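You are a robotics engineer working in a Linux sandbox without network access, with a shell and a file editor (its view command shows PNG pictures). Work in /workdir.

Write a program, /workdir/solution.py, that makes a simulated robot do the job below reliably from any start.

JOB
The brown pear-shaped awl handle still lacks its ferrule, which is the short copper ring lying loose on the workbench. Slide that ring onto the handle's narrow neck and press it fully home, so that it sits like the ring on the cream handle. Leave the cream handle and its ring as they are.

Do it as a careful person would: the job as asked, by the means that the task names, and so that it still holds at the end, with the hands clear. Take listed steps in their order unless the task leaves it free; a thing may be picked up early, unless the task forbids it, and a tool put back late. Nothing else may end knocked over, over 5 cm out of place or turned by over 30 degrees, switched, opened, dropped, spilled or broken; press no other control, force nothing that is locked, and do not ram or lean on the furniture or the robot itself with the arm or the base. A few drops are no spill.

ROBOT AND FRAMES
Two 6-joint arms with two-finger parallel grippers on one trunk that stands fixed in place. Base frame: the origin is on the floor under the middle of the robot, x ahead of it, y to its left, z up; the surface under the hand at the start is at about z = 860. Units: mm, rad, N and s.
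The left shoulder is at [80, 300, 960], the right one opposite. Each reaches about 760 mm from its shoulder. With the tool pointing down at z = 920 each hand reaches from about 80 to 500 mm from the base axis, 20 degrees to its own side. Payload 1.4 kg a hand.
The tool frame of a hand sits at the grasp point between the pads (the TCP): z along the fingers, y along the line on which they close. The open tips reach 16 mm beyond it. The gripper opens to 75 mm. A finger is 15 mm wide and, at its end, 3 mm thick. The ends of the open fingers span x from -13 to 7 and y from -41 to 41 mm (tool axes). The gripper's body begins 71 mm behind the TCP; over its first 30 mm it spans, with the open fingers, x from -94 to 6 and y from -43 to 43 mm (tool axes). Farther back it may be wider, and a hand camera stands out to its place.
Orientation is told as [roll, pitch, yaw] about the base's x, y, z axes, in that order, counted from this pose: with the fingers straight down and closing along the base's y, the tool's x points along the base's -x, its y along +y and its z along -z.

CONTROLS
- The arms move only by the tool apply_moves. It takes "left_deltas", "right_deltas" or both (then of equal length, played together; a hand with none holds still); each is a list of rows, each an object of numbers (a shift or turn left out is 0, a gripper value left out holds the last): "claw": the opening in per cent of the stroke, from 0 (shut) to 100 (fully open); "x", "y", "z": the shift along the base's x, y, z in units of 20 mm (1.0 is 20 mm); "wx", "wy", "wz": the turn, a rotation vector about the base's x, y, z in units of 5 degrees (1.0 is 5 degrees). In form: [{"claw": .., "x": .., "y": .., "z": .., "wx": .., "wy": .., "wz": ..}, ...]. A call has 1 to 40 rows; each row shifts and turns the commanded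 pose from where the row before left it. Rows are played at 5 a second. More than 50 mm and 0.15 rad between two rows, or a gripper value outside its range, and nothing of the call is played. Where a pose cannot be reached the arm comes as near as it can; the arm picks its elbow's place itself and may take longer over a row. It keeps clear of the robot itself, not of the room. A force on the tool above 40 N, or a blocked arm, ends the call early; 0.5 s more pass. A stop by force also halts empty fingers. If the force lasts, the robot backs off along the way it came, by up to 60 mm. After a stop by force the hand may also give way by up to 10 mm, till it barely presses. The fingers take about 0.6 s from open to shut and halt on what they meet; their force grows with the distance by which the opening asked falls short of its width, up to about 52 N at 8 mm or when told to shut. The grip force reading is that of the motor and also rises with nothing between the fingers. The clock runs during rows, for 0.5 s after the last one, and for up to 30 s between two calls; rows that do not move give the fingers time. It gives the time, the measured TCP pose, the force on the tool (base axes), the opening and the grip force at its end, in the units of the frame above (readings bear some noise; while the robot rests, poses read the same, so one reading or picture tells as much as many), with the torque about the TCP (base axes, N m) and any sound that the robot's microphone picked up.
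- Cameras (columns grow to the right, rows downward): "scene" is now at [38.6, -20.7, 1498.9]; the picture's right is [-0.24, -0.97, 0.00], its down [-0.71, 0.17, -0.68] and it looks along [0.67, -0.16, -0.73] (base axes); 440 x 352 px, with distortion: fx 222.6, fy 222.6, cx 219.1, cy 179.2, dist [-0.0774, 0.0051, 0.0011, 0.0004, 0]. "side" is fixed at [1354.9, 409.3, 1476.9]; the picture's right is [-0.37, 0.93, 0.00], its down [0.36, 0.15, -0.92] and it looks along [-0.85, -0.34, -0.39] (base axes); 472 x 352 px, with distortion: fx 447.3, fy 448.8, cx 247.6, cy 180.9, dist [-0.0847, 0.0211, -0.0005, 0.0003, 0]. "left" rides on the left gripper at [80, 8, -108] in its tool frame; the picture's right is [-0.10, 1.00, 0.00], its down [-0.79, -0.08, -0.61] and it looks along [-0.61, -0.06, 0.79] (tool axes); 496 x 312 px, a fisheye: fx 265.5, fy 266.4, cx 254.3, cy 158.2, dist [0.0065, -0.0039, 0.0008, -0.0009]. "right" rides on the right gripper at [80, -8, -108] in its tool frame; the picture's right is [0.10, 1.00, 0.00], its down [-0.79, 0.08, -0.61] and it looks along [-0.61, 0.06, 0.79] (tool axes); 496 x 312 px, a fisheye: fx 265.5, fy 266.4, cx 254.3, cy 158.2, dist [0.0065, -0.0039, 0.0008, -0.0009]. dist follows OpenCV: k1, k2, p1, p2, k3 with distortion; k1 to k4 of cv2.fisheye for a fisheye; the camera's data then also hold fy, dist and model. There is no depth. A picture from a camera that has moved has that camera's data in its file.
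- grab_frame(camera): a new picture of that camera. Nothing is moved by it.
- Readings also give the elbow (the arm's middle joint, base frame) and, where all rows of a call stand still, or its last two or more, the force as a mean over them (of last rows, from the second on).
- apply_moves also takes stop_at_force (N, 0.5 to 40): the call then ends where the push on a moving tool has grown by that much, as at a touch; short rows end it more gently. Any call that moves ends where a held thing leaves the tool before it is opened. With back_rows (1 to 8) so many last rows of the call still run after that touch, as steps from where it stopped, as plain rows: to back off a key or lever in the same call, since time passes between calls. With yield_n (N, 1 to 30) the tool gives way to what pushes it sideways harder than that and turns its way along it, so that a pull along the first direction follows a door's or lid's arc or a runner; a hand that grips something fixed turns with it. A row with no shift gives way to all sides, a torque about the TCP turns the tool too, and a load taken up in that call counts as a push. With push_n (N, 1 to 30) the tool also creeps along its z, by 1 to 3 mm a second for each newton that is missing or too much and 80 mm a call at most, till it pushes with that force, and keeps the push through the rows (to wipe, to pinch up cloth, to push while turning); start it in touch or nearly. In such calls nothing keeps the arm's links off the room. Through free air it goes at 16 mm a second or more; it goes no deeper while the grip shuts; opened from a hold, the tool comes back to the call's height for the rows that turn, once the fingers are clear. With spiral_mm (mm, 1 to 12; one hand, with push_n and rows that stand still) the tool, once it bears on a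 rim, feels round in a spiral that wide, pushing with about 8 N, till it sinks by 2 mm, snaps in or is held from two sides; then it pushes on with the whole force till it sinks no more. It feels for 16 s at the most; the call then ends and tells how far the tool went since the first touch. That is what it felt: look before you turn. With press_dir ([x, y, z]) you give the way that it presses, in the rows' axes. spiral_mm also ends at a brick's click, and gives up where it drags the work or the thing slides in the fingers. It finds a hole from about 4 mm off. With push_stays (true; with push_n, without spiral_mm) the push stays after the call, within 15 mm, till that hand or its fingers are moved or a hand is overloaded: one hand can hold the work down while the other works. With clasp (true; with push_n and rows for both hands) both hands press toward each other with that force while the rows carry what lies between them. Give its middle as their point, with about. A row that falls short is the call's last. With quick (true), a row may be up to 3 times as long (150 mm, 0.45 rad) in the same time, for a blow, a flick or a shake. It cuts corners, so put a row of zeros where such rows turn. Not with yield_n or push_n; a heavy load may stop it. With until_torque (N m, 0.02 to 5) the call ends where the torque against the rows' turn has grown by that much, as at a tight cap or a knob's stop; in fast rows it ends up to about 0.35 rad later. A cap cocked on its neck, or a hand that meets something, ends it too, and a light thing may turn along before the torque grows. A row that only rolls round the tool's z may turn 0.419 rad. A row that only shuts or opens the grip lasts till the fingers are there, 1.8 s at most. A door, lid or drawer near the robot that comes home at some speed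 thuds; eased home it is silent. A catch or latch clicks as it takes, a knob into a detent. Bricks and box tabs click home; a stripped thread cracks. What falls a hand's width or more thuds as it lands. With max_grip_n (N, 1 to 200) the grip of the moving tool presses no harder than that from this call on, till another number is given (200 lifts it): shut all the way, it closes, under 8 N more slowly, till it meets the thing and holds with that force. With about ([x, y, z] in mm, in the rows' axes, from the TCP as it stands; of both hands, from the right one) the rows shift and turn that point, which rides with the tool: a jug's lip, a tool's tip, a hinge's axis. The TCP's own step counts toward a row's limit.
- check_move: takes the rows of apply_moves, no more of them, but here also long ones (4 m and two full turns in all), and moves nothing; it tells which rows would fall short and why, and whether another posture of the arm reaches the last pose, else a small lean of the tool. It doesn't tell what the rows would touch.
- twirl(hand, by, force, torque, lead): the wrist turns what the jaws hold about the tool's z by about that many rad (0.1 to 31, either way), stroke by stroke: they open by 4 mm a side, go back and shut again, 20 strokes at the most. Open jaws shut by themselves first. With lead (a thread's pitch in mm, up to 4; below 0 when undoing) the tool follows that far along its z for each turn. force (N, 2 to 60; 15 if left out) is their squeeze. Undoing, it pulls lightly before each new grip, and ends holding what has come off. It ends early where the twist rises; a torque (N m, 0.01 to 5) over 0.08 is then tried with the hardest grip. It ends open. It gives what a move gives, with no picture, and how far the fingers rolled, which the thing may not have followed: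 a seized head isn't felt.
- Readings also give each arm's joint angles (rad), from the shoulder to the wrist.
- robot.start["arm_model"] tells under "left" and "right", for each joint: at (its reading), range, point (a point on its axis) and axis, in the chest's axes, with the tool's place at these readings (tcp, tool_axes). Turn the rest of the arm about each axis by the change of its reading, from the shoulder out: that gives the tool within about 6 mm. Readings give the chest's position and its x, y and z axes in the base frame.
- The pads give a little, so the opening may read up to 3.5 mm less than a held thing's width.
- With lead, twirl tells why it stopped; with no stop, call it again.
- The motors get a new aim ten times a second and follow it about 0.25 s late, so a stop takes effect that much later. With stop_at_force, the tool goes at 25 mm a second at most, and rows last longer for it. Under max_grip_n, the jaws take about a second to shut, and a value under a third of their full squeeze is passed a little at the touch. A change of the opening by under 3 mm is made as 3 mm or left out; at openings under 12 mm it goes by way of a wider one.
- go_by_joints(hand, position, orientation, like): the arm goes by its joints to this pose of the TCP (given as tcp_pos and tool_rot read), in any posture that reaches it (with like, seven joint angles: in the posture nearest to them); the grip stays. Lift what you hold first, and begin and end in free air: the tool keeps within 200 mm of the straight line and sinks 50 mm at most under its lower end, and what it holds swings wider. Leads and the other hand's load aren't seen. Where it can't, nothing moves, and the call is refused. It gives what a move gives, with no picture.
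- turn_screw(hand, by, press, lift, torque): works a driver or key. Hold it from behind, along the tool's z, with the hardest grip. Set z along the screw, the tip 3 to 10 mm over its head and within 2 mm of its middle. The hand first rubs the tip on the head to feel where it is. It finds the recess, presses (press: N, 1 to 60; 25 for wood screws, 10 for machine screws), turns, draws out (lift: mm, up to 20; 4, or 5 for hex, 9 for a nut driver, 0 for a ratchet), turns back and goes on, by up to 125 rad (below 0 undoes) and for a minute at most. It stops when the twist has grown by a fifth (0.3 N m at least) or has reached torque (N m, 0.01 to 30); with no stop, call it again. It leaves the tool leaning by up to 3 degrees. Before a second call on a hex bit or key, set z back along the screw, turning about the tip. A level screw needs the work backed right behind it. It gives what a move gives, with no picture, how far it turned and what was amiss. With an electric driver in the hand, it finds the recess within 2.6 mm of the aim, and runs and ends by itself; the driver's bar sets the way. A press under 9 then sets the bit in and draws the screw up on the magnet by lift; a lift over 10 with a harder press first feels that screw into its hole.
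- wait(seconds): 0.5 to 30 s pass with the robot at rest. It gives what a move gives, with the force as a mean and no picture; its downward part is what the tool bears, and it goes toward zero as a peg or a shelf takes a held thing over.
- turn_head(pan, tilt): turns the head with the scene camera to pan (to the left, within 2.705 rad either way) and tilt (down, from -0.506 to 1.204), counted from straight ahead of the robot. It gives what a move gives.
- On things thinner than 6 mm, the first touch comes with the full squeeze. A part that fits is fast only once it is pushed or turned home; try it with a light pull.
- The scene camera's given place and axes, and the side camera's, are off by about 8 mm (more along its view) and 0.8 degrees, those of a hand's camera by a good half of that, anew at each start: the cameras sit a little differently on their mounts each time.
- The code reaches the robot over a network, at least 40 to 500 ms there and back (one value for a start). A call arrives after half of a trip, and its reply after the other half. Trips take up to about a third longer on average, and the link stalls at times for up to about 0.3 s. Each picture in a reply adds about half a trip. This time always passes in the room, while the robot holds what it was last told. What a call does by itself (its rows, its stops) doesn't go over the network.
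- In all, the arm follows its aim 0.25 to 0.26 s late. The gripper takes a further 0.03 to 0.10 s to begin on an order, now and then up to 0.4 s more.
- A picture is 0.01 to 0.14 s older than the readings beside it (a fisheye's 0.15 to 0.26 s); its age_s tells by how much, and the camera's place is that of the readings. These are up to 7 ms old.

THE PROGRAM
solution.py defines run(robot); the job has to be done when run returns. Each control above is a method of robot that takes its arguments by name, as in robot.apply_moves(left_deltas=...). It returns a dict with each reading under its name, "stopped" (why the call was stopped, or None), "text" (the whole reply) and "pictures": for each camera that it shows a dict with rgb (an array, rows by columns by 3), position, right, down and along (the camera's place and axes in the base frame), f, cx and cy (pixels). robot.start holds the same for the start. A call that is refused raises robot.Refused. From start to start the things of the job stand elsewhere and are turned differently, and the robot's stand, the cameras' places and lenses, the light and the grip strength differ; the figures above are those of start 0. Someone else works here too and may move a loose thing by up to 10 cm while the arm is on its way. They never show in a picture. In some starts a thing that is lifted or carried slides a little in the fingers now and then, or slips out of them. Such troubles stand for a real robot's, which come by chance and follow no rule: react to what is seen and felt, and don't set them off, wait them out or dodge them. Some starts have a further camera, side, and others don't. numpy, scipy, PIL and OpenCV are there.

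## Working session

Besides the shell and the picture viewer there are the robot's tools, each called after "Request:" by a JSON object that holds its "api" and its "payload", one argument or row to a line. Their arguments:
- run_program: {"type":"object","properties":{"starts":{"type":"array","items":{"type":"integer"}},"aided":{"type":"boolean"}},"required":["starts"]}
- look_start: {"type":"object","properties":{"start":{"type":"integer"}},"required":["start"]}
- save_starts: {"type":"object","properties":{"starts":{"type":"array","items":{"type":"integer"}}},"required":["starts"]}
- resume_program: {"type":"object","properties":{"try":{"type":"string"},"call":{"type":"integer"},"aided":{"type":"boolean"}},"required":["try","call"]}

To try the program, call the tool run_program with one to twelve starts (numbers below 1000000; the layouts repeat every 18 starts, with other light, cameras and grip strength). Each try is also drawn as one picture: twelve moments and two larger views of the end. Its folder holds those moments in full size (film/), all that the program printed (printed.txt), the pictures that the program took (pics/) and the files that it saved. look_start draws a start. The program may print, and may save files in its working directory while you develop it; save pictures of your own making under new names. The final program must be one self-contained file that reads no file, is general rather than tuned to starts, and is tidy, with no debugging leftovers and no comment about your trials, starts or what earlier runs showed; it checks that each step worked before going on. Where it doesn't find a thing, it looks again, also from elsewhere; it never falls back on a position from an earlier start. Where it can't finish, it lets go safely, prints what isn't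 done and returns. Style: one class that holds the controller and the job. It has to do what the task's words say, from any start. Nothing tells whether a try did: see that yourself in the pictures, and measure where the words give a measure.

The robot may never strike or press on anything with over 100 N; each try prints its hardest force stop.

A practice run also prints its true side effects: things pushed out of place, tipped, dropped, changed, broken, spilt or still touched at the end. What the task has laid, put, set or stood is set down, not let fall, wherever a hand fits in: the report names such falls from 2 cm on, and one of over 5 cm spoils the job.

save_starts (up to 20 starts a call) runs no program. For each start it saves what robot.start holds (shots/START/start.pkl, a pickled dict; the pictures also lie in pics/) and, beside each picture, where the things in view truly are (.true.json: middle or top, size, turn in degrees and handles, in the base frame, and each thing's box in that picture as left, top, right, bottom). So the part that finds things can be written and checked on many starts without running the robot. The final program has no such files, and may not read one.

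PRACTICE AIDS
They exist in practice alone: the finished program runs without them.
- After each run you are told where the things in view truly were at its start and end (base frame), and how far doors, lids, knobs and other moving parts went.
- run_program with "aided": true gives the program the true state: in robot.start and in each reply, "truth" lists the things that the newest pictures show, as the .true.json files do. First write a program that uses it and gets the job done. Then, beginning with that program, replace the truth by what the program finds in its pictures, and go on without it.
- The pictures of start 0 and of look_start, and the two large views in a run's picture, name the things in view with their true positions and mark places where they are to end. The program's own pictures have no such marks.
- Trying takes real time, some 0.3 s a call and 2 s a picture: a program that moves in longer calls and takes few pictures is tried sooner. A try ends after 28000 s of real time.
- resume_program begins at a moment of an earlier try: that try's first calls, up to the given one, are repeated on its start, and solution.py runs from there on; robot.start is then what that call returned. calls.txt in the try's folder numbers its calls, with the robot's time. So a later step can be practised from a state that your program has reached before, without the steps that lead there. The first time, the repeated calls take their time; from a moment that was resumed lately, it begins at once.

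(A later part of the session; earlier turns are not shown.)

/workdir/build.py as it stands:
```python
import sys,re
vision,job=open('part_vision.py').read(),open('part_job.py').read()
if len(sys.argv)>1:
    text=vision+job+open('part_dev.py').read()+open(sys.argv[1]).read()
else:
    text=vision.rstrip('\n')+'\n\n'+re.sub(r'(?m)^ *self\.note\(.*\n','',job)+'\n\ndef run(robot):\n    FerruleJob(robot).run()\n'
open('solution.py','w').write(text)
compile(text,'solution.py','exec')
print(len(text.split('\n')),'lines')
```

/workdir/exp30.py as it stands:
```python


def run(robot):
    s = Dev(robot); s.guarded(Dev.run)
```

Request:
{"api": "run_program", "payload": {
  "starts": [412,413,414,415,416,417,5018,7131,12345,54321,99991,777777]
}}

```text
start 412: the program ran to its end; ended at 218 s after 142 calls; force stops 0; side effects: none; picture: runs/045_start412/film.png
truly, at the start (base frame, mm): walnut awl handle middle [679.0, 173.0, 900.0], turned 53.0 degrees; caliper slider middle [541.0, -316.0, 864.0], slid to -0.0 (shut 0.0, open 120.0); sliding caliper middle [590.0, -279.0, 863.0], turned 45.0 degrees; half-inch copper pipe middle [615.0, -325.0, 868.0], turned -134.0 degrees; steel awl shaft middle [671.0, -346.0, 862.0], turned -45.0 degrees; paint brush middle [619.0, -513.0, 868.0], turned -45.0 degrees; steel awl shaft middle [707.0, -382.0, 862.0], turned 140.0 degrees; pencil middle [721.0, -198.0, 864.0], turned -50.0 degrees; copper ferrule middle [587.0, -21.0, 867.0], turned -135.0 degrees; cherry blank middle [778.0, -148.0, 880.0], turned -48.0 degrees; wooden mallet middle [817.0, -442.0, 890.0], turned -135.0 degrees
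truly, at the end (base frame, mm): walnut awl handle middle [684.0, 171.0, 900.0], turned 53.0 degrees; caliper slider middle [541.0, -316.0, 864.0], slid to -0.0 (shut 0.0, open 120.0); sliding caliper middle [590.0, -279.0, 863.0], turned 45.0 degrees; half-inch copper pipe middle [615.0, -325.0, 868.0], turned -134.0 degrees; copper ferrule middle [684.0, 171.0, 933.0], turned -111.0 degrees; steel awl shaft middle [671.0, -346.0, 862.0], turned -45.0 degrees; steel awl shaft middle [707.0, -382.0, 862.0], turned 140.0 degrees; pencil middle [721.0, -198.0, 864.0], turned -50.0 degrees; paint brush middle [619.0, -513.0, 868.0], turned -45.0 degrees; cherry blank middle [778.0, -148.0, 880.0], turned -48.0 degrees; wooden mallet middle [817.0, -442.0, 890.0], turned -135.0 degrees; copper ferrule middle [884.0, -262.0, 933.0], turned -135.0 degrees
truly, parts that move: caliper slider slides from 0 (shut) to 120 (open) mm: -0 at the start, -0 to -0 on the way, -0 at the end; speed dial turns from 0 (shut) to 270 (open) degrees: 0 at the start, 0 to 0 on the way, 0 at the end
The ring is pressed home.

start 413: the program ran to its end; ended at 361 s after 223 calls; force stops 0; side effects: none; picture: runs/045_start413/film.png
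truly, at the start (base frame, mm): walnut awl handle middle [678.0, 141.0, 900.0], turned 32.0 degrees; caliper slider middle [505.0, -280.0, 864.0], slid to -0.0 (shut 0.0, open 120.0); sliding caliper middle [554.0, -243.0, 863.0], turned 45.0 degrees; half-inch copper pipe middle [580.0, -290.0, 868.0], turned -134.0 degrees; steel awl shaft middle [636.0, -311.0, 862.0], turned -45.0 degrees; paint brush middle [583.0, -477.0, 868.0], turned -45.0 degrees; steel awl shaft middle [672.0, -346.0, 862.0], turned 140.0 degrees; pencil middle [686.0, -163.0, 864.0], turned -50.0 degrees; copper ferrule middle [552.0, 14.0, 867.0], turned -135.0 degrees; wooden mallet middle [781.0, -407.0, 890.0], turned -135.0 degrees; cherry blank middle [742.0, -113.0, 880.0], turned -48.0 degrees
truly, at the end (base frame, mm): walnut awl handle middle [674.0, 140.0, 900.0], turned 13.0 degrees; caliper slider middle [505.0, -280.0, 864.0], slid to -0.0 (shut 0.0, open 120.0); sliding caliper middle [554.0, -243.0, 863.0], turned 45.0 degrees; half-inch copper pipe middle [580.0, -290.0, 868.0], turned -134.0 degrees; steel awl shaft middle [636.0, -311.0, 862.0], turned -45.0 degrees; copper ferrule middle [674.0, 140.0, 933.0], turned -129.0 degrees; steel awl shaft middle [672.0, -346.0, 862.0], turned 140.0 degrees; paint brush middle [583.0, -477.0, 868.0], turned -45.0 degrees; pencil middle [686.0, -163.0, 864.0], turned -50.0 degrees; wooden mallet middle [781.0, -407.0, 890.0], turned -135.0 degrees; cherry blank middle [742.0, -113.0, 880.0], turned -48.0 degrees; copper ferrule middle [849.0, -226.0, 933.0], turned -135.0 degrees; maple awl handle middle [849.0, -226.0, 900.0], turned -135.0 degrees; maple blank middle [792.0, -57.0, 880.0], turned -43.0 degrees
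truly, parts that move: caliper slider slides from 0 (shut) to 120 (open) mm: -0 at the start, -0 to -0 on the way, -0 at the end
The ring is pressed home.

start 414: the program ran to its end; ended at 225 s after 162 calls; force stops 0; side effects: none; picture: runs/045_start414/film.png
truly, at the start (base frame, mm): walnut awl handle middle [479.0, 62.0, 900.0], turned 128.0 degrees; copper ferrule middle [530.0, -150.0, 867.0], turned -90.0 degrees; sliding caliper middle [714.0, -330.0, 863.0], turned 90.0 degrees; caliper slider middle [706.0, -391.0, 864.0], slid to -0.0 (shut 0.0, open 120.0); speed dial middle [682.0, 444.0, 967.0], turned to 0.0 degrees (shut 0.0, open 270.0); lathe switch middle [687.0, 492.0, 965.0], turned to -16.0 degrees (shut -16.0, open 16.0); pencil middle [750.0, -180.0, 864.0], turned -5.0 degrees; half-inch copper pipe middle [765.0, -345.0, 868.0], turned -89.0 degrees; cherry blank middle [755.0, -105.0, 880.0], turned -3.0 degrees; steel awl shaft middle [819.0, -320.0, 862.0], turned 0.0 degrees; spindle gouge middle [861.0, 187.0, 877.0], turned -1.0 degrees; maple blank middle [750.0, -30.0, 880.0], turned 2.0 degrees
truly, at the end (base frame, mm): walnut awl handle middle [478.0, 59.0, 900.0], turned 128.0 degrees; copper ferrule middle [478.0, 59.0, 933.0], turned -77.0 degrees; speed dial middle [682.0, 444.0, 967.0], turned to 0.0 degrees (shut 0.0, open 270.0); lathe switch middle [687.0, 492.0, 965.0], turned to -16.0 degrees (shut -16.0, open 16.0); sliding caliper middle [714.0, -330.0, 863.0], turned 90.0 degrees; caliper slider middle [706.0, -391.0, 864.0], slid to -0.0 (shut 0.0, open 120.0); pencil middle [750.0, -180.0, 864.0], turned -5.0 degrees; half-inch copper pipe middle [765.0, -345.0,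 868.0], turned -89.0 degrees; cherry blank middle [755.0, -105.0, 880.0], turned -3.0 degrees; steel awl shaft middle [819.0, -320.0, 862.0], turned 0.0 degrees; spindle gouge middle [861.0, 187.0, 877.0], turned -1.0 degrees; maple blank middle [750.0, -30.0, 880.0], turned 2.0 degrees; tailstock screw handwheel middle [799.0, 560.0, 1129.0], turned to -0.0 degrees (shut 0.0, open 360.0)
truly, parts that move: caliper slider slides from 0 (shut) to 120 (open) mm: -0 at the start, -0 to -0 on the way, -0 at the end; speed dial turns from 0 (shut) to 270 (open) degrees: 0 at the start, 0 to 0 on the way, 0 at the end; lathe switch turns from -16 (shut) to 16 (open) degrees: -16 at the start, -16 to -16 on the way, -16 at the end; tailstock screw handwheel turns from 0 (shut) to 360 (open) degrees: -0 at the start, -0 to -0 on the way, -0 at the end
The ring is pressed home.

start 415: the program ran to its end; ended at 198 s after 144 calls; force stops 0; side effects: none; picture: runs/045_start415/film.png
truly, at the start (base frame, mm): walnut awl handle middle [639.0, 102.0, 900.0], turned -87.0 degrees; caliper slider middle [505.0, -351.0, 864.0], slid to -0.0 (shut 0.0, open 120.0); sliding caliper middle [554.0, -314.0, 863.0], turned 45.0 degrees; half-inch copper pipe middle [580.0, -361.0, 868.0], turned -134.0 degrees; steel awl shaft middle [636.0, -381.0, 862.0], turned -45.0 degrees; copper ferrule middle [552.0, -57.0, 867.0], turned -135.0 degrees; pencil middle [686.0, -233.0, 864.0], turned -50.0 degrees; steel awl shaft middle [672.0, -417.0, 862.0], turned 140.0 degrees; paint brush middle [583.0, -548.0, 868.0], turned -45.0 degrees; cherry blank middle [742.0, -184.0, 880.0], turned -48.0 degrees; wooden mallet middle [781.0, -477.0, 890.0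], turned -135.0 degrees; maple blank middle [792.0, -127.0, 880.0], turned -43.0 degrees; maple awl handle middle [849.0, -297.0, 900.0], turned -135.0 degrees
truly, at the end (base frame, mm): walnut awl handle middle [640.0, 99.0, 900.0], turned -81.0 degrees; caliper slider middle [505.0, -351.0, 864.0], slid to -0.0 (shut 0.0, open 120.0); sliding caliper middle [554.0, -314.0, 863.0], turned 45.0 degrees; half-inch copper pipe middle [580.0, -361.0, 868.0], turned -134.0 degrees; steel awl shaft middle [636.0, -381.0, 862.0], turned -45.0 degrees; copper ferrule middle [640.0, 99.0, 933.0], turned -114.0 degrees; pencil middle [686.0, -233.0, 864.0], turned -50.0 degrees; steel awl shaft middle [672.0, -417.0, 862.0], turned 140.0 degrees; cherry blank middle [742.0, -184.0, 880.0], turned -48.0 degrees; paint brush middle [583.0, -548.0, 868.0], turned -45.0 degrees; wooden mallet middle [781.0, -477.0, 890.0], turned -135.0 degrees; copper ferrule middle [849.0, -297.0, 933.0], turned -135.0 degrees; maple blank middle [792.0, -127.0, 880.0], turned -43.0 degrees; maple awl handle middle [849.0, -297.0, 900.0], turned -135.0 degrees
truly, parts that move: caliper slider slides from 0 (shut) to 120 (open) mm: -0 at the start, -0 to -0 on the way, -0 at the end
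The ring is pressed home.

start 416: the program ran to its end; ended at 163 s after 124 calls; force stops 0; side effects: none; picture: runs/045_start416/film.png
truly, at the start (base frame, mm): walnut awl handle middle [551.0, 2.0, 900.0], turned 29.0 degrees; caliper slider middle [541.0, -387.0, 864.0], slid to -0.0 (shut 0.0, open 120.0); sliding caliper middle [590.0, -349.0, 863.0], turned 45.0 degrees; half-inch copper pipe middle [615.0, -396.0, 868.0], turned -134.0 degrees; copper ferrule middle [587.0, -92.0, 867.0], turned -135.0 degrees; pencil middle [721.0, -269.0, 864.0], turned -50.0 degrees; steel awl shaft middle [707.0, -452.0, 862.0], turned 140.0 degrees; paint brush middle [619.0, -583.0, 868.0], turned -45.0 degrees; cherry blank middle [778.0, -219.0, 880.0], turned -48.0 degrees
truly, at the end (base frame, mm): walnut awl handle middle [558.0, -4.0, 900.0], turned 36.0 degrees; sliding caliper middle [590.0, -349.0, 863.0], turned 45.0 degrees; caliper slider middle [541.0, -387.0, 864.0], slid to -0.0 (shut 0.0, open 120.0); half-inch copper pipe middle [615.0, -396.0, 868.0], turned -134.0 degrees; copper ferrule middle [558.0, -4.0, 933.0], turned -114.0 degrees; steel awl shaft middle [671.0, -417.0, 862.0], turned -45.0 degrees; pencil middle [721.0, -269.0, 864.0], turned -50.0 degrees; steel awl shaft middle [707.0, -452.0, 862.0], turned 140.0 degrees; cherry blank middle [778.0, -219.0, 880.0], turned -48.0 degrees; paint brush middle [619.0, -583.0, 868.0], turned -45.0 degrees; maple blank middle [827.0, -163.0, 880.0], turned -43.0 degrees
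truly, parts that move: caliper slider slides from 0 (shut) to 120 (open) mm: -0 at the start, -0 to -0 on the way, -0 at the end
The ring is pressed home.

start 417: the program ran to its end; ended at 237 s after 189 calls; force stops 0; side effects: none; picture: runs/045_start417/film.png
truly, at the start (base frame, mm): walnut awl handle middle [514.0, 151.0, 900.0], turned -40.0 degrees; copper ferrule middle [630.0, -50.0, 867.0], turned -90.0 degrees; sliding caliper middle [814.0, -230.0, 863.0], turned 90.0 degrees; caliper slider middle [806.0, -291.0, 864.0], slid to -0.0 (shut 0.0, open 120.0)
truly, at the end (base frame, mm): walnut awl handle middle [516.0, 147.0, 900.0], turned -40.0 degrees; copper ferrule middle [516.0, 147.0, 933.0], turned -64.0 degrees; sliding caliper middle [814.0, -230.0, 863.0], turned 90.0 degrees; caliper slider middle [806.0, -291.0, 864.0], slid to -0.0 (shut 0.0, open 120.0); speed dial middle [782.0, 544.0, 967.0], turned to 0.0 degrees (shut 0.0, open 270.0)
truly, parts that move: caliper slider slides from 0 (shut) to 120 (open) mm: -0 at the start, -0 to -0 on the way, -0 at the end; speed dial turns from 0 (shut) to 270 (open) degrees: 0 at the start, 0 to 0 on the way, 0 at the end
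The ring is pressed home.

start 5018: the program ran to its end; ended at 253 s after 192 calls; force stops 0; side effects: none; picture: runs/045_start5018/film.png
truly, at the start (base frame, mm): walnut awl handle middle [605.0, 35.0, 900.0], turned 153.0 degrees; caliper slider middle [505.0, -351.0, 864.0], slid to -0.0 (shut 0.0, open 120.0); sliding caliper middle [554.0, -314.0, 863.0], turned 45.0 degrees; half-inch copper pipe middle [580.0, -361.0, 868.0], turned -134.0 degrees; steel awl shaft middle [636.0, -381.0, 862.0], turned -45.0 degrees; copper ferrule middle [552.0, -57.0, 867.0], turned -135.0 degrees; pencil middle [686.0, -233.0, 864.0], turned -50.0 degrees; steel awl shaft middle [672.0, -417.0, 862.0], turned 140.0 degrees; paint brush middle [583.0, -548.0, 868.0], turned -45.0 degrees; cherry blank middle [742.0, -184.0, 880.0], turned -48.0 degrees; wooden mallet middle [781.0, -477.0, 890.0], turned -135.0 degrees; maple blank middle [792.0, -127.0, 880.0], turned -43.0 degrees; maple awl handle middle [849.0, -297.0, 900.0], turned -135.0 degrees
truly, at the end (base frame, mm): walnut awl handle middle [609.0, 31.0, 900.0], turned 158.0 degrees; sliding caliper middle [554.0, -314.0, 863.0], turned 45.0 degrees; caliper slider middle [505.0, -351.0, 864.0], slid to -0.0 (shut 0.0, open 120.0); half-inch copper pipe middle [580.0, -361.0, 868.0], turned -134.0 degrees; steel awl shaft middle [636.0, -381.0, 862.0], turned -45.0 degrees; pencil middle [686.0, -233.0, 864.0], turned -50.0 degrees; copper ferrule middle [609.0, 31.0, 933.0], turned -120.0 degrees; steel awl shaft middle [672.0, -417.0, 862.0], turned 140.0 degrees; cherry blank middle [742.0, -184.0, 880.0], turned -48.0 degrees; paint brush middle [583.0, -548.0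, 868.0], turned -45.0 degrees; wooden mallet middle [781.0, -477.0, 890.0], turned -135.0 degrees; maple blank middle [792.0, -127.0, 880.0], turned -43.0 degrees; copper ferrule middle [849.0, -297.0, 933.0], turned -135.0 degrees; maple awl handle middle [849.0, -297.0, 900.0], turned -135.0 degrees
truly, parts that move: caliper slider slides from 0 (shut) to 120 (open) mm: -0 at the start, -0 to -0 on the way, -0 at the end
The ring is pressed home.

start 7131: the program ran to its end; ended at 226 s after 141 calls; force stops 0; side effects: none; picture: runs/045_start7131/film.png
truly, at the start (base frame, mm): walnut awl handle middle [514.0, 151.0, 900.0], turned -40.0 degrees; copper ferrule middle [630.0, -50.0, 867.0], turned -90.0 degrees; sliding caliper middle [814.0, -230.0, 863.0], turned 90.0 degrees; caliper slider middle [806.0, -291.0, 864.0], slid to -0.0 (shut 0.0, open 120.0)
truly, at the end (base frame, mm): walnut awl handle middle [518.0, 148.0, 900.0], turned -42.0 degrees; copper ferrule middle [518.0, 148.0, 933.0], turned -67.0 degrees; sliding caliper middle [814.0, -230.0, 863.0], turned 90.0 degrees; caliper slider middle [806.0, -291.0, 864.0], slid to -0.0 (shut 0.0, open 120.0); speed dial middle [782.0, 544.0, 967.0], turned to 0.0 degrees (shut 0.0, open 270.0)
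truly, parts that move: caliper slider slides from 0 (shut) to 120 (open) mm: -0 at the start, -0 to -0 on the way, -0 at the end; speed dial turns from 0 (shut) to 270 (open) degrees: 0 at the start, 0 to 0 on the way, 0 at the end
The ring is pressed home.

start 12345: the program ran to its end; ended at 209 s after 128 calls; force stops 0; side effects: none; picture: runs/045_start12345/film.png
truly, at the start (base frame, mm): walnut awl handle middle [617.0, -24.0, 900.0], turned -131.0 degrees; caliper slider middle [505.0, -351.0, 864.0], slid to -0.0 (shut 0.0, open 120.0); sliding caliper middle [554.0, -314.0, 863.0], turned 45.0 degrees; half-inch copper pipe middle [580.0, -361.0, 868.0], turned -134.0 degrees; copper ferrule middle [552.0, -57.0, 867.0], turned -135.0 degrees; pencil middle [686.0, -233.0, 864.0], turned -50.0 degrees; steel awl shaft middle [672.0, -417.0, 862.0], turned 140.0 degrees; paint brush middle [583.0, -548.0, 868.0], turned -45.0 degrees; cherry blank middle [742.0, -184.0, 880.0], turned -48.0 degrees; wooden mallet middle [781.0, -477.0, 890.0], turned -135.0 degrees; maple blank middle [792.0, -127.0, 880.0], turned -43.0 degrees; maple awl handle middle [849.0, -297.0, 900.0], turned -135.0 degrees
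truly, at the end (base frame, mm): walnut awl handle middle [615.0, -28.0, 900.0], turned -131.0 degrees; caliper slider middle [505.0, -351.0, 864.0], slid to -0.0 (shut 0.0, open 120.0); sliding caliper middle [554.0, -314.0, 863.0], turned 45.0 degrees; half-inch copper pipe middle [580.0, -361.0, 868.0], turned -134.0 degrees; steel awl shaft middle [636.0, -381.0, 862.0], turned -45.0 degrees; pencil middle [686.0, -233.0, 864.0], turned -50.0 degrees; copper ferrule middle [615.0, -28.0, 933.0], turned -125.0 degrees; steel awl shaft middle [672.0, -417.0, 862.0], turned 140.0 degrees; cherry blank middle [742.0, -184.0, 880.0], turned -48.0 degrees; paint brush middle [583.0, -548.0, 868.0], turned -45.0 degrees; wooden mallet middle [781.0, -477.0, 890.0], turned -135.0 degrees; copper ferrule middle [849.0, -297.0, 933.0], turned -135.0 degrees; maple blank middle [792.0, -127.0, 880.0], turned -43.0 degrees; maple awl handle middle [849.0, -297.0, 900.0], turned -135.0 degrees
truly, parts that move: caliper slider slides from 0 (shut) to 120 (open) mm: -0 at the start, -0 to -0 on the way, -0 at the end
The ring is pressed home.

start 54321: the program ran to its end; ended at 196 s after 146 calls; force stops 0; side effects: none; picture: runs/045_start54321/film.png
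truly, at the start (base frame, mm): walnut awl handle middle [617.0, -24.0, 900.0], turned -131.0 degrees; caliper slider middle [505.0, -351.0, 864.0], slid to -0.0 (shut 0.0, open 120.0); sliding caliper middle [554.0, -314.0, 863.0], turned 45.0 degrees; half-inch copper pipe middle [580.0, -361.0, 868.0], turned -134.0 degrees; copper ferrule middle [552.0, -57.0, 867.0], turned -135.0 degrees; pencil middle [686.0, -233.0, 864.0], turned -50.0 degrees; steel awl shaft middle [672.0, -417.0, 862.0], turned 140.0 degrees; paint brush middle [583.0, -548.0, 868.0], turned -45.0 degrees; cherry blank middle [742.0, -184.0, 880.0], turned -48.0 degrees; wooden mallet middle [781.0, -477.0, 890.0], turned -135.0 degrees; maple blank middle [792.0, -127.0, 880.0], turned -43.0 degrees; maple awl handle middle [849.0, -297.0, 900.0], turned -135.0 degrees
truly, at the end (base frame, mm): walnut awl handle middle [620.0, -27.0, 900.0], turned -126.0 degrees; caliper slider middle [505.0, -351.0, 864.0], slid to -0.0 (shut 0.0, open 120.0); sliding caliper middle [554.0, -314.0, 863.0], turned 45.0 degrees; half-inch copper pipe middle [580.0, -361.0, 868.0], turned -134.0 degrees; steel awl shaft middle [636.0, -381.0, 862.0], turned -45.0 degrees; pencil middle [686.0, -233.0, 864.0], turned -50.0 degrees; copper ferrule middle [620.0, -27.0, 933.0], turned -125.0 degrees; steel awl shaft middle [672.0, -417.0, 862.0], turned 140.0 degrees; cherry blank middle [742.0, -184.0, 880.0], turned -48.0 degrees; paint brush middle [583.0, -548.0, 868.0], turned -45.0 degrees; wooden mallet middle [781.0, -477.0, 890.0], turned -135.0 degrees; copper ferrule middle [849.0, -297.0, 933.0], turned -135.0 degrees; maple blank middle [792.0, -127.0, 880.0], turned -43.0 degrees; maple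 awl handle middle [849.0, -297.0, 900.0], turned -135.0 degrees
truly, parts that move: caliper slider slides from 0 (shut) to 120 (open) mm: -0 at the start, -0 to -0 on the way, -0 at the end
The ring is pressed home.

start 99991: the program ran to its end; ended at 427 s after 308 calls; force stops 0; side effects: ferrule tipped; picture: runs/045_start99991/film.png
truly, at the start (base frame, mm): walnut awl handle middle [639.0, 102.0, 900.0], turned -87.0 degrees; caliper slider middle [505.0, -351.0, 864.0], slid to -0.0 (shut 0.0, open 120.0); sliding caliper middle [554.0, -314.0, 863.0], turned 45.0 degrees; half-inch copper pipe middle [580.0, -361.0, 868.0], turned -134.0 degrees; steel awl shaft middle [636.0, -381.0, 862.0], turned -45.0 degrees; copper ferrule middle [552.0, -57.0, 867.0], turned -135.0 degrees; pencil middle [686.0, -233.0, 864.0], turned -50.0 degrees; steel awl shaft middle [672.0, -417.0, 862.0], turned 140.0 degrees; paint brush middle [583.0, -548.0, 868.0], turned -45.0 degrees; cherry blank middle [742.0, -184.0, 880.0], turned -48.0 degrees; wooden mallet middle [781.0, -477.0, 890.0], turned -135.0 degrees; maple blank middle [792.0, -127.0, 880.0], turned -43.0 degrees; maple awl handle middle [849.0, -297.0, 900.0], turned -135.0 degrees
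truly, at the end (base frame, mm): walnut awl handle middle [644.0, 100.0, 900.0], turned -85.0 degrees; caliper slider middle [505.0, -351.0, 864.0], slid to -0.0 (shut 0.0, open 120.0); sliding caliper middle [554.0, -314.0, 863.0], turned 45.0 degrees; half-inch copper pipe middle [580.0, -361.0, 868.0], turned -134.0 degrees; steel awl shaft middle [636.0, -381.0, 862.0], turned -45.0 degrees; pencil middle [686.0, -233.0, 864.0], turned -50.0 degrees; steel awl shaft middle [672.0, -417.0, 862.0], turned 140.0 degrees; copper ferrule middle [568.0, -41.0, 868.0], turned -98.0 degrees; cherry blank middle [742.0, -184.0, 880.0], turned -48.0 degrees; paint brush middle [583.0, -548.0, 868.0], turned -45.0 degrees; wooden mallet middle [781.0, -477.0, 890.0], turned -135.0 degrees; copper ferrule middle [849.0, -297.0, 933.0], turned -135.0 degrees; maple blank middle [792.0, -127.0, 880.0], turned -43.0 degrees; maple awl handle middle [849.0, -297.0, 900.0], turned -135.0 degrees
truly, parts that move: caliper slider slides from 0 (shut) to 120 (open) mm: -0 at the start, -0 to -0 on the way, -0 at the end
Not done: the loose ring was not found.

start 777777: the program ran to its end; ended at 238 s after 150 calls; force stops 0; side effects: none; picture: runs/045_start777777/film.png
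truly, at the start (base frame, mm): walnut awl handle middle [617.0, -24.0, 900.0], turned -131.0 degrees; caliper slider middle [505.0, -351.0, 864.0], slid to -0.0 (shut 0.0, open 120.0); sliding caliper middle [554.0, -314.0, 863.0], turned 45.0 degrees; half-inch copper pipe middle [580.0, -361.0, 868.0], turned -134.0 degrees; copper ferrule middle [552.0, -57.0, 867.0], turned -135.0 degrees; pencil middle [686.0, -233.0, 864.0], turned -50.0 degrees; steel awl shaft middle [672.0, -417.0, 862.0], turned 140.0 degrees; paint brush middle [583.0, -548.0, 868.0], turned -45.0 degrees; cherry blank middle [742.0, -184.0, 880.0], turned -48.0 degrees; wooden mallet middle [781.0, -477.0, 890.0], turned -135.0 degrees; maple blank middle [792.0, -127.0, 880.0], turned -43.0 degrees; maple awl handle middle [849.0, -297.0, 900.0], turned -135.0 degrees
truly, at the end (base frame, mm): walnut awl handle middle [615.0, -27.0, 900.0], turned -137.0 degrees; caliper slider middle [505.0, -351.0, 864.0], slid to -0.0 (shut 0.0, open 120.0); sliding caliper middle [554.0, -314.0, 863.0], turned 45.0 degrees; half-inch copper pipe middle [580.0, -361.0, 868.0], turned -134.0 degrees; steel awl shaft middle [636.0, -381.0, 862.0], turned -45.0 degrees; pencil middle [686.0, -233.0, 864.0], turned -50.0 degrees; copper ferrule middle [615.0, -27.0, 933.0], turned -131.0 degrees; steel awl shaft middle [672.0, -417.0, 862.0], turned 140.0 degrees; cherry blank middle [742.0, -184.0, 880.0], turned -48.0 degrees; paint brush middle [583.0, -548.0, 868.0], turned -45.0 degrees; wooden mallet middle [781.0, -477.0, 890.0], turned -135.0 degrees; copper ferrule middle [849.0, -297.0, 933.0], turned -135.0 degrees; maple blank middle [792.0, -127.0, 880.0], turned -43.0 degrees; maple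 awl handle middle [849.0, -297.0, 900.0], turned -135.0 degrees
truly, parts that move: caliper slider slides from 0 (shut) to 120 (open) mm: -0 at the start, -0 to -0 on the way, -0 at the end
The ring is pressed home.
```

```bash
cd /workdir && python3 build.py exp30.py
```

```text
1432 lines
```

Request:
{"api": "run_program", "payload": {
  "starts": [99991],
  "aided": true
}}

```text
start 99991: the program ran to its end; ended at 628 s after 448 calls; force stops 0; side effects: none; picture: runs/046_start99991/film.png
truly, at the start (base frame, mm): walnut awl handle middle [639.0, 102.0, 900.0], turned -87.0 degrees; caliper slider middle [505.0, -351.0, 864.0], slid to -0.0 (shut 0.0, open 120.0); sliding caliper middle [554.0, -314.0, 863.0], turned 45.0 degrees; half-inch copper pipe middle [580.0, -361.0, 868.0], turned -134.0 degrees; steel awl shaft middle [636.0, -381.0, 862.0], turned -45.0 degrees; copper ferrule middle [552.0, -57.0, 867.0], turned -135.0 degrees; pencil middle [686.0, -233.0, 864.0], turned -50.0 degrees; steel awl shaft middle [672.0, -417.0, 862.0], turned 140.0 degrees; paint brush middle [583.0, -548.0, 868.0], turned -45.0 degrees; cherry blank middle [742.0, -184.0, 880.0], turned -48.0 degrees; wooden mallet middle [781.0, -477.0, 890.0], turned -135.0 degrees; maple blank middle [792.0, -127.0, 880.0], turned -43.0 degrees; maple awl handle middle [849.0, -297.0, 900.0], turned -135.0 degrees
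truly, at the end (base frame, mm): walnut awl handle middle [642.0, 95.0, 900.0], turned -87.0 degrees; caliper slider middle [505.0, -351.0, 864.0], slid to -0.0 (shut 0.0, open 120.0); sliding caliper middle [554.0, -314.0, 863.0], turned 45.0 degrees; half-inch copper pipe middle [580.0, -361.0, 868.0], turned -134.0 degrees; steel awl shaft middle [636.0, -381.0, 862.0], turned -45.0 degrees; pencil middle [686.0, -233.0, 864.0], turned -50.0 degrees; steel awl shaft middle [672.0, -417.0, 862.0], turned 140.0 degrees; cherry blank middle [742.0, -184.0, 880.0], turned -48.0 degrees; paint brush middle [583.0, -548.0, 868.0], turned -45.0 degrees; copper ferrule middle [644.0, -6.0, 867.0], turned -74.0 degrees; wooden mallet middle [781.0, -477.0, 890.0], turned -135.0 degrees; maple blank middle [792.0, -127.0, 880.0], turned -43.0 degrees; copper ferrule middle [849.0, -297.0, 933.0], turned -135.0 degrees; maple awl handle middle [849.0, -297.0, 900.0], turned -135.0 degrees
truly, parts that move: caliper slider slides from 0 (shut) to 120 (open) mm: -0 at the start, -0 to -0 on the way, -0 at the end
Not done: the ring was not picked up.
F-4 G 8/4:-8 9/6:-8 7/3:-7 10/4:-7 6/5:-7 r0.0 the ring was not seen on the standing handle F5 F-10 F3 the ring was not picked up F-8 the ring was not picked up the ring was not picked up F43 the ring was not picked up the ring is out of reach the ring is out of reach the ring was not picked up G
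```

View /workdir/runs/045_start99991/film.png

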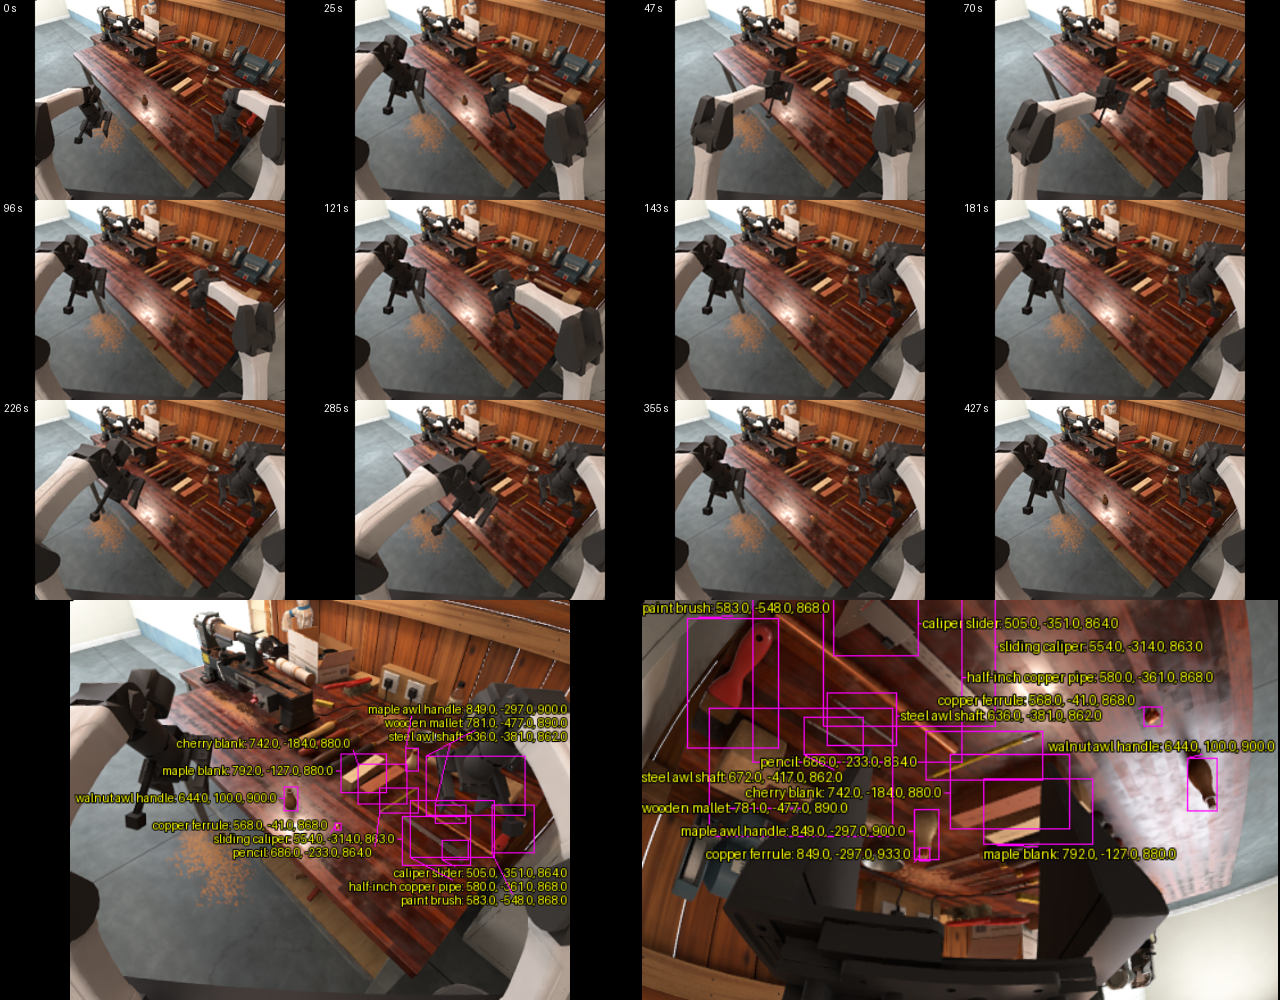

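```bash
cd /workdir && L=runs/046_start99991/log.txt; awk '/== take_ring/{f=1} f' $L | awk '/== end press_home/{print; exit} {print}' | grep -v "handle?\|ring?\|   mv\|lowered\|size\|kept" | cut -c1-175 | awk '$1<95' 
```

```text
17 == take_ring
19 ring [566.6 -39.4 870.7] [-4.4 -2.7] 0.97 1.47 true [552. -57. 867.] 0
19 miss [  35.6    4.1 -102. ]
21 ring [557.2 -43.1 874.4] [-4.2 -0.9] 0.97 1.55 true [552. -57. 867.] 0
21 miss [ 11.6   0.5 -24.4]
23 ring [555.2 -42.5 874.2] [-4.3 -0.2] 0.97 1.59 true [552. -57. 867.] 0
23 miss [ 3.2  1.9 -7.9]
25 ring [554.4 -42.6 874.2] [-3.9  0.1] 0.97 1.65 true [552. -57. 867.] 0
25 miss [-0.6  0.4 -0.8]
28 ring [552.1 -43.7 874. ] [-2.9  0.5] 0.96 1.44 true [552. -57. 867.] 0
28 felt [-3.6  0.2  0.6] [551.1 -44.1 874.5]
30 ring [553.9 -41.9 873.7] [-4.4 -0.4] 0.96 1.68 true [552. -57. 867.] 0
30 miss [ 1.   0.6 -0.6]
32 == end take_ring True t 36.1
32 == end fetch_ring None t 36.1
32 == fetch_handle
33 == take_handle
35 handle [631.6 111.6 842.6] [-1.1 -1.2] 0.3 true [639. 102. 900.] 0
35 miss [110.2  -5.3 -96.8]
37 handle [636.7 106.8 846.2] [-0.3 -0.8] 0.24 true [639. 102. 900.] 0
37 miss [ 47.7  -1.6 -31.7]
39 handle [638.7 105.3 847.7] [ 1.7 -1.6] 0.25 true [639. 102. 900.] 0
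39 miss [ 18.8  -0.8 -12.9]
41 handle [638.5 104.9 848.4] [ 3.3 -2.2] 0.25 true [639. 102. 900.] 0
41 miss [ 7.7 -0.7 -5.7]
43 handle [638.3 104.6 849. ] [ 4.1 -2.6] 0.26 true [639. 102. 900.] 0
43 miss [ 1.7 -0.6 -1. ]
44 gripped 20.4
44 == end take_handle (array([638.3, 104.6, 849. ]), array([ 0., -0.,  1.])) t 50.7
44 == carry_handle
46 handle [637.6 105.4 855.3] [ 4.4 -1.6] 0.24 true [638. 102. 906.] 1
46 carried -57.41 20.4 [641.7 103.2 912.7] [638. 102. 906.] 1
48 handle [605.5  62.  855.7] [ 3.4 -1.7] 0.3 true [606.  58. 906.] 1
48 carried -57.61 20.4 [609.3  59.4 913.3] [606.  58. 906.] 1
50 handle [573.   18.1 857.1] [ 1.7 -1.4] 0.23 true [573.  13. 907.] 2
50 carried -57.27 20.4 [576.3  15.6 914.4] [573.  13. 907.] 2
52 handle [541.4 -20.7 855.9] [ 2.4 -0.5] 0.22 true [541. -27. 906.] 1
52 carried -57.66 20.4 [544.6 -23.5 913.6] [541. -27. 906.] 1
54 handle [507.9 -66.8 859.9] [ 1.8 -0.4] 0.26 true [507. -74. 909.] 1
54 carried -57.36 20.4 [511.1 -69.6 917.3] [507. -74. 909.] 1
60 handle [505.5 -60.8 848. ] [-0.  -0.8] 0.32 true [508. -76. 900.] 0
60 == end carry_handle True t 72.5
62 == end fetch_handle None t 77.4
62 == put_ring_on
65 held [ 5.  -0.1 21.8] 31.52 0.97
65 handle [524.4 -60.4 873.5] [-3.8 -0.2] 0.23 true [508. -76. 900.] 0
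67 held [ 4.9 -0.  21.8] 31.11 0.98
67 handle [521.1 -62.  870.9] [-3.5 -0.8] 0.18 true [508. -76. 900.] 0
69 held [ 4.9 -0.1 21.8] 31.3 0.98
69 handle [518.4 -61.8 870.9] [-3.6 -0.4] 0.19 true [508. -76. 900.] 0
71 held [ 4.8 -0.2 21.8] 30.85 0.97
71 handle [517.6 -61.3 874.9] [-3.5 -0.4] 0.24 true [508. -76. 900.] 0
71 righting [ 0.1 -0.8 -4.3]
73 held [ 4.8 -0.1 21.8] 30.9 0.97
73 handle [517.  -61.7 873.8] [-3.4 -0.6] 0.24 true [508. -76. 900.] 0
73 at [-3.5 -0.3  5.8] true [ 3.1 -0.4  1. ] [508. -76. 900.] 0 9
75 dragged [ 4.3  0.4 -0.9] true [ 3.1 -0.4  1. ] [508. -76. 900.] 0 9
76 eased [ 5.4 -0.   1.6] true [ 3.1 -0.4  1. ] [508. -76. 900.] 0 9
77 pushed [-1.6 -0.5 -7.9] true [ 3.1 -0.4  1. ] [508. -76. 900.] 0 9
79 held [ 4.5 -0.1 21.7] 29.99 0.85
79 handle [515.6 -62.9 870.1] [-7.6 -2.8] 0.23 true [504. -78. 901.] 7
79 righted [ 7.8 -0.2 -8.2] 8 4 true [ 11.2   0.  -13. ] [504. -78. 901.] 7 4
81 held [ 3.9 -0.  21.7] 27.52 0.77
81 handle [514.7 -62.2 872.2] [-7.3 -2.4] 0.23 true [503. -79. 901.] 8
81 deeper [ 5.6 -0.3 -7.7] true [ 10.3   0.5 -12. ] [503. -79. 901.] 8 2
84 held [ 4.7 -0.1 21.8] 30.22 0.97
84 handle [517.7 -62.8 874.7] [-3.5 -0.7] 0.23 true [508. -76. 900.] 0
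86 held [ 4.7 -0.1 21.8] 30.42 0.97
86 handle [517.7 -64.7 874.4] [-3.4 -0.5] 0.24 true [508. -76. 900.] 0
86 at [-3.2  0.5  6.1] true [2.7 0.9 2. ] [508. -76. 900.] 0 9
88 dragged [11.1  1.   6.1] true [2.7 0.9 2. ] [508. -76. 900.] 0 9
89 eased [12.6  0.5  8.6] true [2.7 0.9 2. ] [508. -76. 900.] 0 9
90 pushed [ 5.1  0.6 -2.7] true [2.7 0.9 2. ] [508. -76. 900.] 0 9
92 held [ 4.7  0.2 21.8] 30.33 0.87
92 handle [516.2 -64.9 870.3] [-8.6 -4. ] 0.23 true [503. -80. 902.] 9
92 righted [ 8.  -1.2 -8.2] 9 6 true [ 10.7  -0.9 -14. ] [503. -80. 902.] 9 5
94 held [ 3.8 -0.2 21.7] 26.88 0.8
94 handle [514.7 -63.4 872.3] [-7.9 -3.4] 0.27 true [502. -80. 901.] 9
94 deeper [ 5.5 -1.2 -7.5] true [  9.4  -1.3 -12. ] [502. -80. 901.] 9 2
```

```bash
cd /workdir && L=runs/046_start99991/log.txt; awk '$1>=72 && $1<=83' $L | grep "mv" | cut -c1-150;  awk '$1>=95 && $1<=150' $L | grep "righted\|deeper\|pushed\|dragged\|eased\|==\|rim\|recess\|trouble" | cut -c1-150; cat vd.py | head -30
```

```text
72    mv right [ 5.7  0.4 -2.7] err [ 0.3 -0.6 -0.2] [ 0.   0.1 -0.1] r 497 z 978 w 15.3
74    mv right [-0.5 -0.2 -8. ] err [ 9.8 -0.7  9.6] [-0.  -2.9  0.1] r 497 z 969 w 15.3
75    mv right [-1.4  0.7 -8.1] err [0.2 0.7 0.3] [-0.1 -0.1  0.1] r 505 z 971 w 15.3
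78    mv right [ 5.5 -0.3  1.3] err [-0.7  0.1 -4.1] [ 0.2  0.5 -0.2] r 506 z 966 w 15.3
80    mv right [-9.1  0.2 -3.8] err [5.  1.1 5.8] [ 0.  -1.4  0. ] r 496 z 958 w 15.3
82    mv right [-1.   0.4 15.6] err [ 0.7 -0.5  1.4]  r 500 z 979 w 15.3
83    mv right [-8.3 -0.1 -0.1] err [ 0.1 -0.4 -0.6] [ 0.   0.3 -0. ] r 493 z 980 w 15.3
101 dragged [ 8.3 -1.1  7.1] true [3.6 0.5 1. ] [507. -77. 900.] 0 7
102 eased [ 9.3 -2.1  8.1] true [3.6 0.5 1. ] [507. -77. 900.] 0 7
103 pushed [ 2. -2. -2.] true [3.6 0.5 1. ] [507. -77. 900.] 0 7
105 righted [ 6.9 -1.  -7.8] 7 3 true [ 11.2   0.  -13. ] [503. -79. 901.] 7 5
107 deeper [ 6.5 -0.7 -8.4] true [ 11.2   0.  -13. ] [503. -79. 901.] 7 2
114 dragged [8.1 1.  4.8] true [2.7 0.9 1. ] [507. -77. 900.] 0 10
115 eased [10.4  0.   7.6] true [2.7 0.9 1. ] [507. -77. 900.] 0 10
116 pushed [ 3.  -0.1 -5.5] true [2.7 0.9 1. ] [507. -77. 900.] 0 10
118 righted [ 4.8 -2.3 -7.4] 10 4 true [ 11.6  -1.3 -14. ] [501. -80. 902.] 10 5
120 deeper [ 6.8 -1.6 -7.8] true [ 11.6  -1.3 -13. ] [503. -79. 901.] 7 2
129 dragged [ 9.  -0.2  4.7] true [ 4.  -0.9  1. ] [507. -76. 900.] 1 7
130 eased [10.6 -1.7  6.8] true [ 4.  -0.9  1. ] [507. -76. 900.] 1 7
131 pushed [ 0.9 -1.9 -7. ] true [ 4.  -0.9  1. ] [507. -76. 900.] 1 7
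133 righted [ 6.5  0.2 -7.8] 6 5 true [ 11.2   0.  -13. ] [502. -79. 901.] 7 4
135 deeper [ 5.   0.1 -7.9] true [ 10.3   0.5 -13. ] [503. -79. 901.] 7 2
138 == end put_ring_on None t 175.6
138 == press_home
142 rim False
142 recess 0 true [146.7  11.8 -80. ] [507. -77. 900.] 0 0
142 == end press_home the ring was not seen on the standing handle t 179.7
142 trouble the ring was not seen on the standing handle
142 == locate_handle
142 == lay_ring_down
142 == end lay_ring_down None t 179.7
144 == search
146 == end search (array([484.7, -47.8, 854.2]), 'left') t 185.9
146 == end locate_handle None t 185.9
146 == fetch_ring
149 == search
"""vd.py out.png half zoom run:n[:what] ... : crops round the fitted/true thing"""
import sys,pickle,cv2
from t_hfit import prep
from part_vision import *
from PIL import Image
out,half,zoom=sys.argv[1],int(sys.argv[2]),float(sys.argv[3]);tiles=[];cache={}
for a in sys.argv[4:]:
    run,n=a.split(':')[:2]
    if run not in cache: cache[run]=pickle.load(open(f'runs/{run}/data.pkl','rb'))
    d=[d for d in cache[run] if d['n']==int(n)][0];p=prep(d)
    img=p['rgb'].copy()
    if half==0: t=cv2.resize(img,None,fx=zoom,fy=zoom,interpolation=cv2.INTER_CUBIC)
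    else:
        f=d.get('fits',[None])[0]
        c=project(p,f[1]+f[2]*(7 if f[0]=='ring' else 40)) if f else project(p,d['T'][a.split(':')[2]])
        c=np.round(c).astype(int);big=cv2.copyMakeBorder(img,200,200,200,200,0)
        t=cv2.resize(big[200+c[1]-half:200+c[1]+half,200+c[0]-half:200+c[0]+half],None,fx=zoom,fy=zoom,interpolation=cv2.INTER_CUBIC)
        if f and f[0]=='ring' and not a.endswith('!'):
            ang=np.arange(24)[:,None]*np.pi/12;u,v=axes_seen(p,f[1],f[2])[2:]
            for z in (0,RING_H):
                for q in project(p,f[1]+z*f[2]+RING_R*(np.cos(ang)*u+np.sin(ang)*v)): cv2.circle(t,tuple(np.round((q-c+half+.5)*zoom-.5).astype(int)),1,(0,255,0),-1)
    cv2.putText(t,a[-14:],(3,12),0,.4,(255,255,0));tiles.append(t)
w=max(1,1500//tiles[0].shape[1])
while len(tiles)%w and len(tiles)>w: tiles.append(0*tiles[0])
Image.fromarray(np.vstack([np.hstack(tiles[i:i+w]) for i in range(0,len(tiles),w)])).save(out)
```

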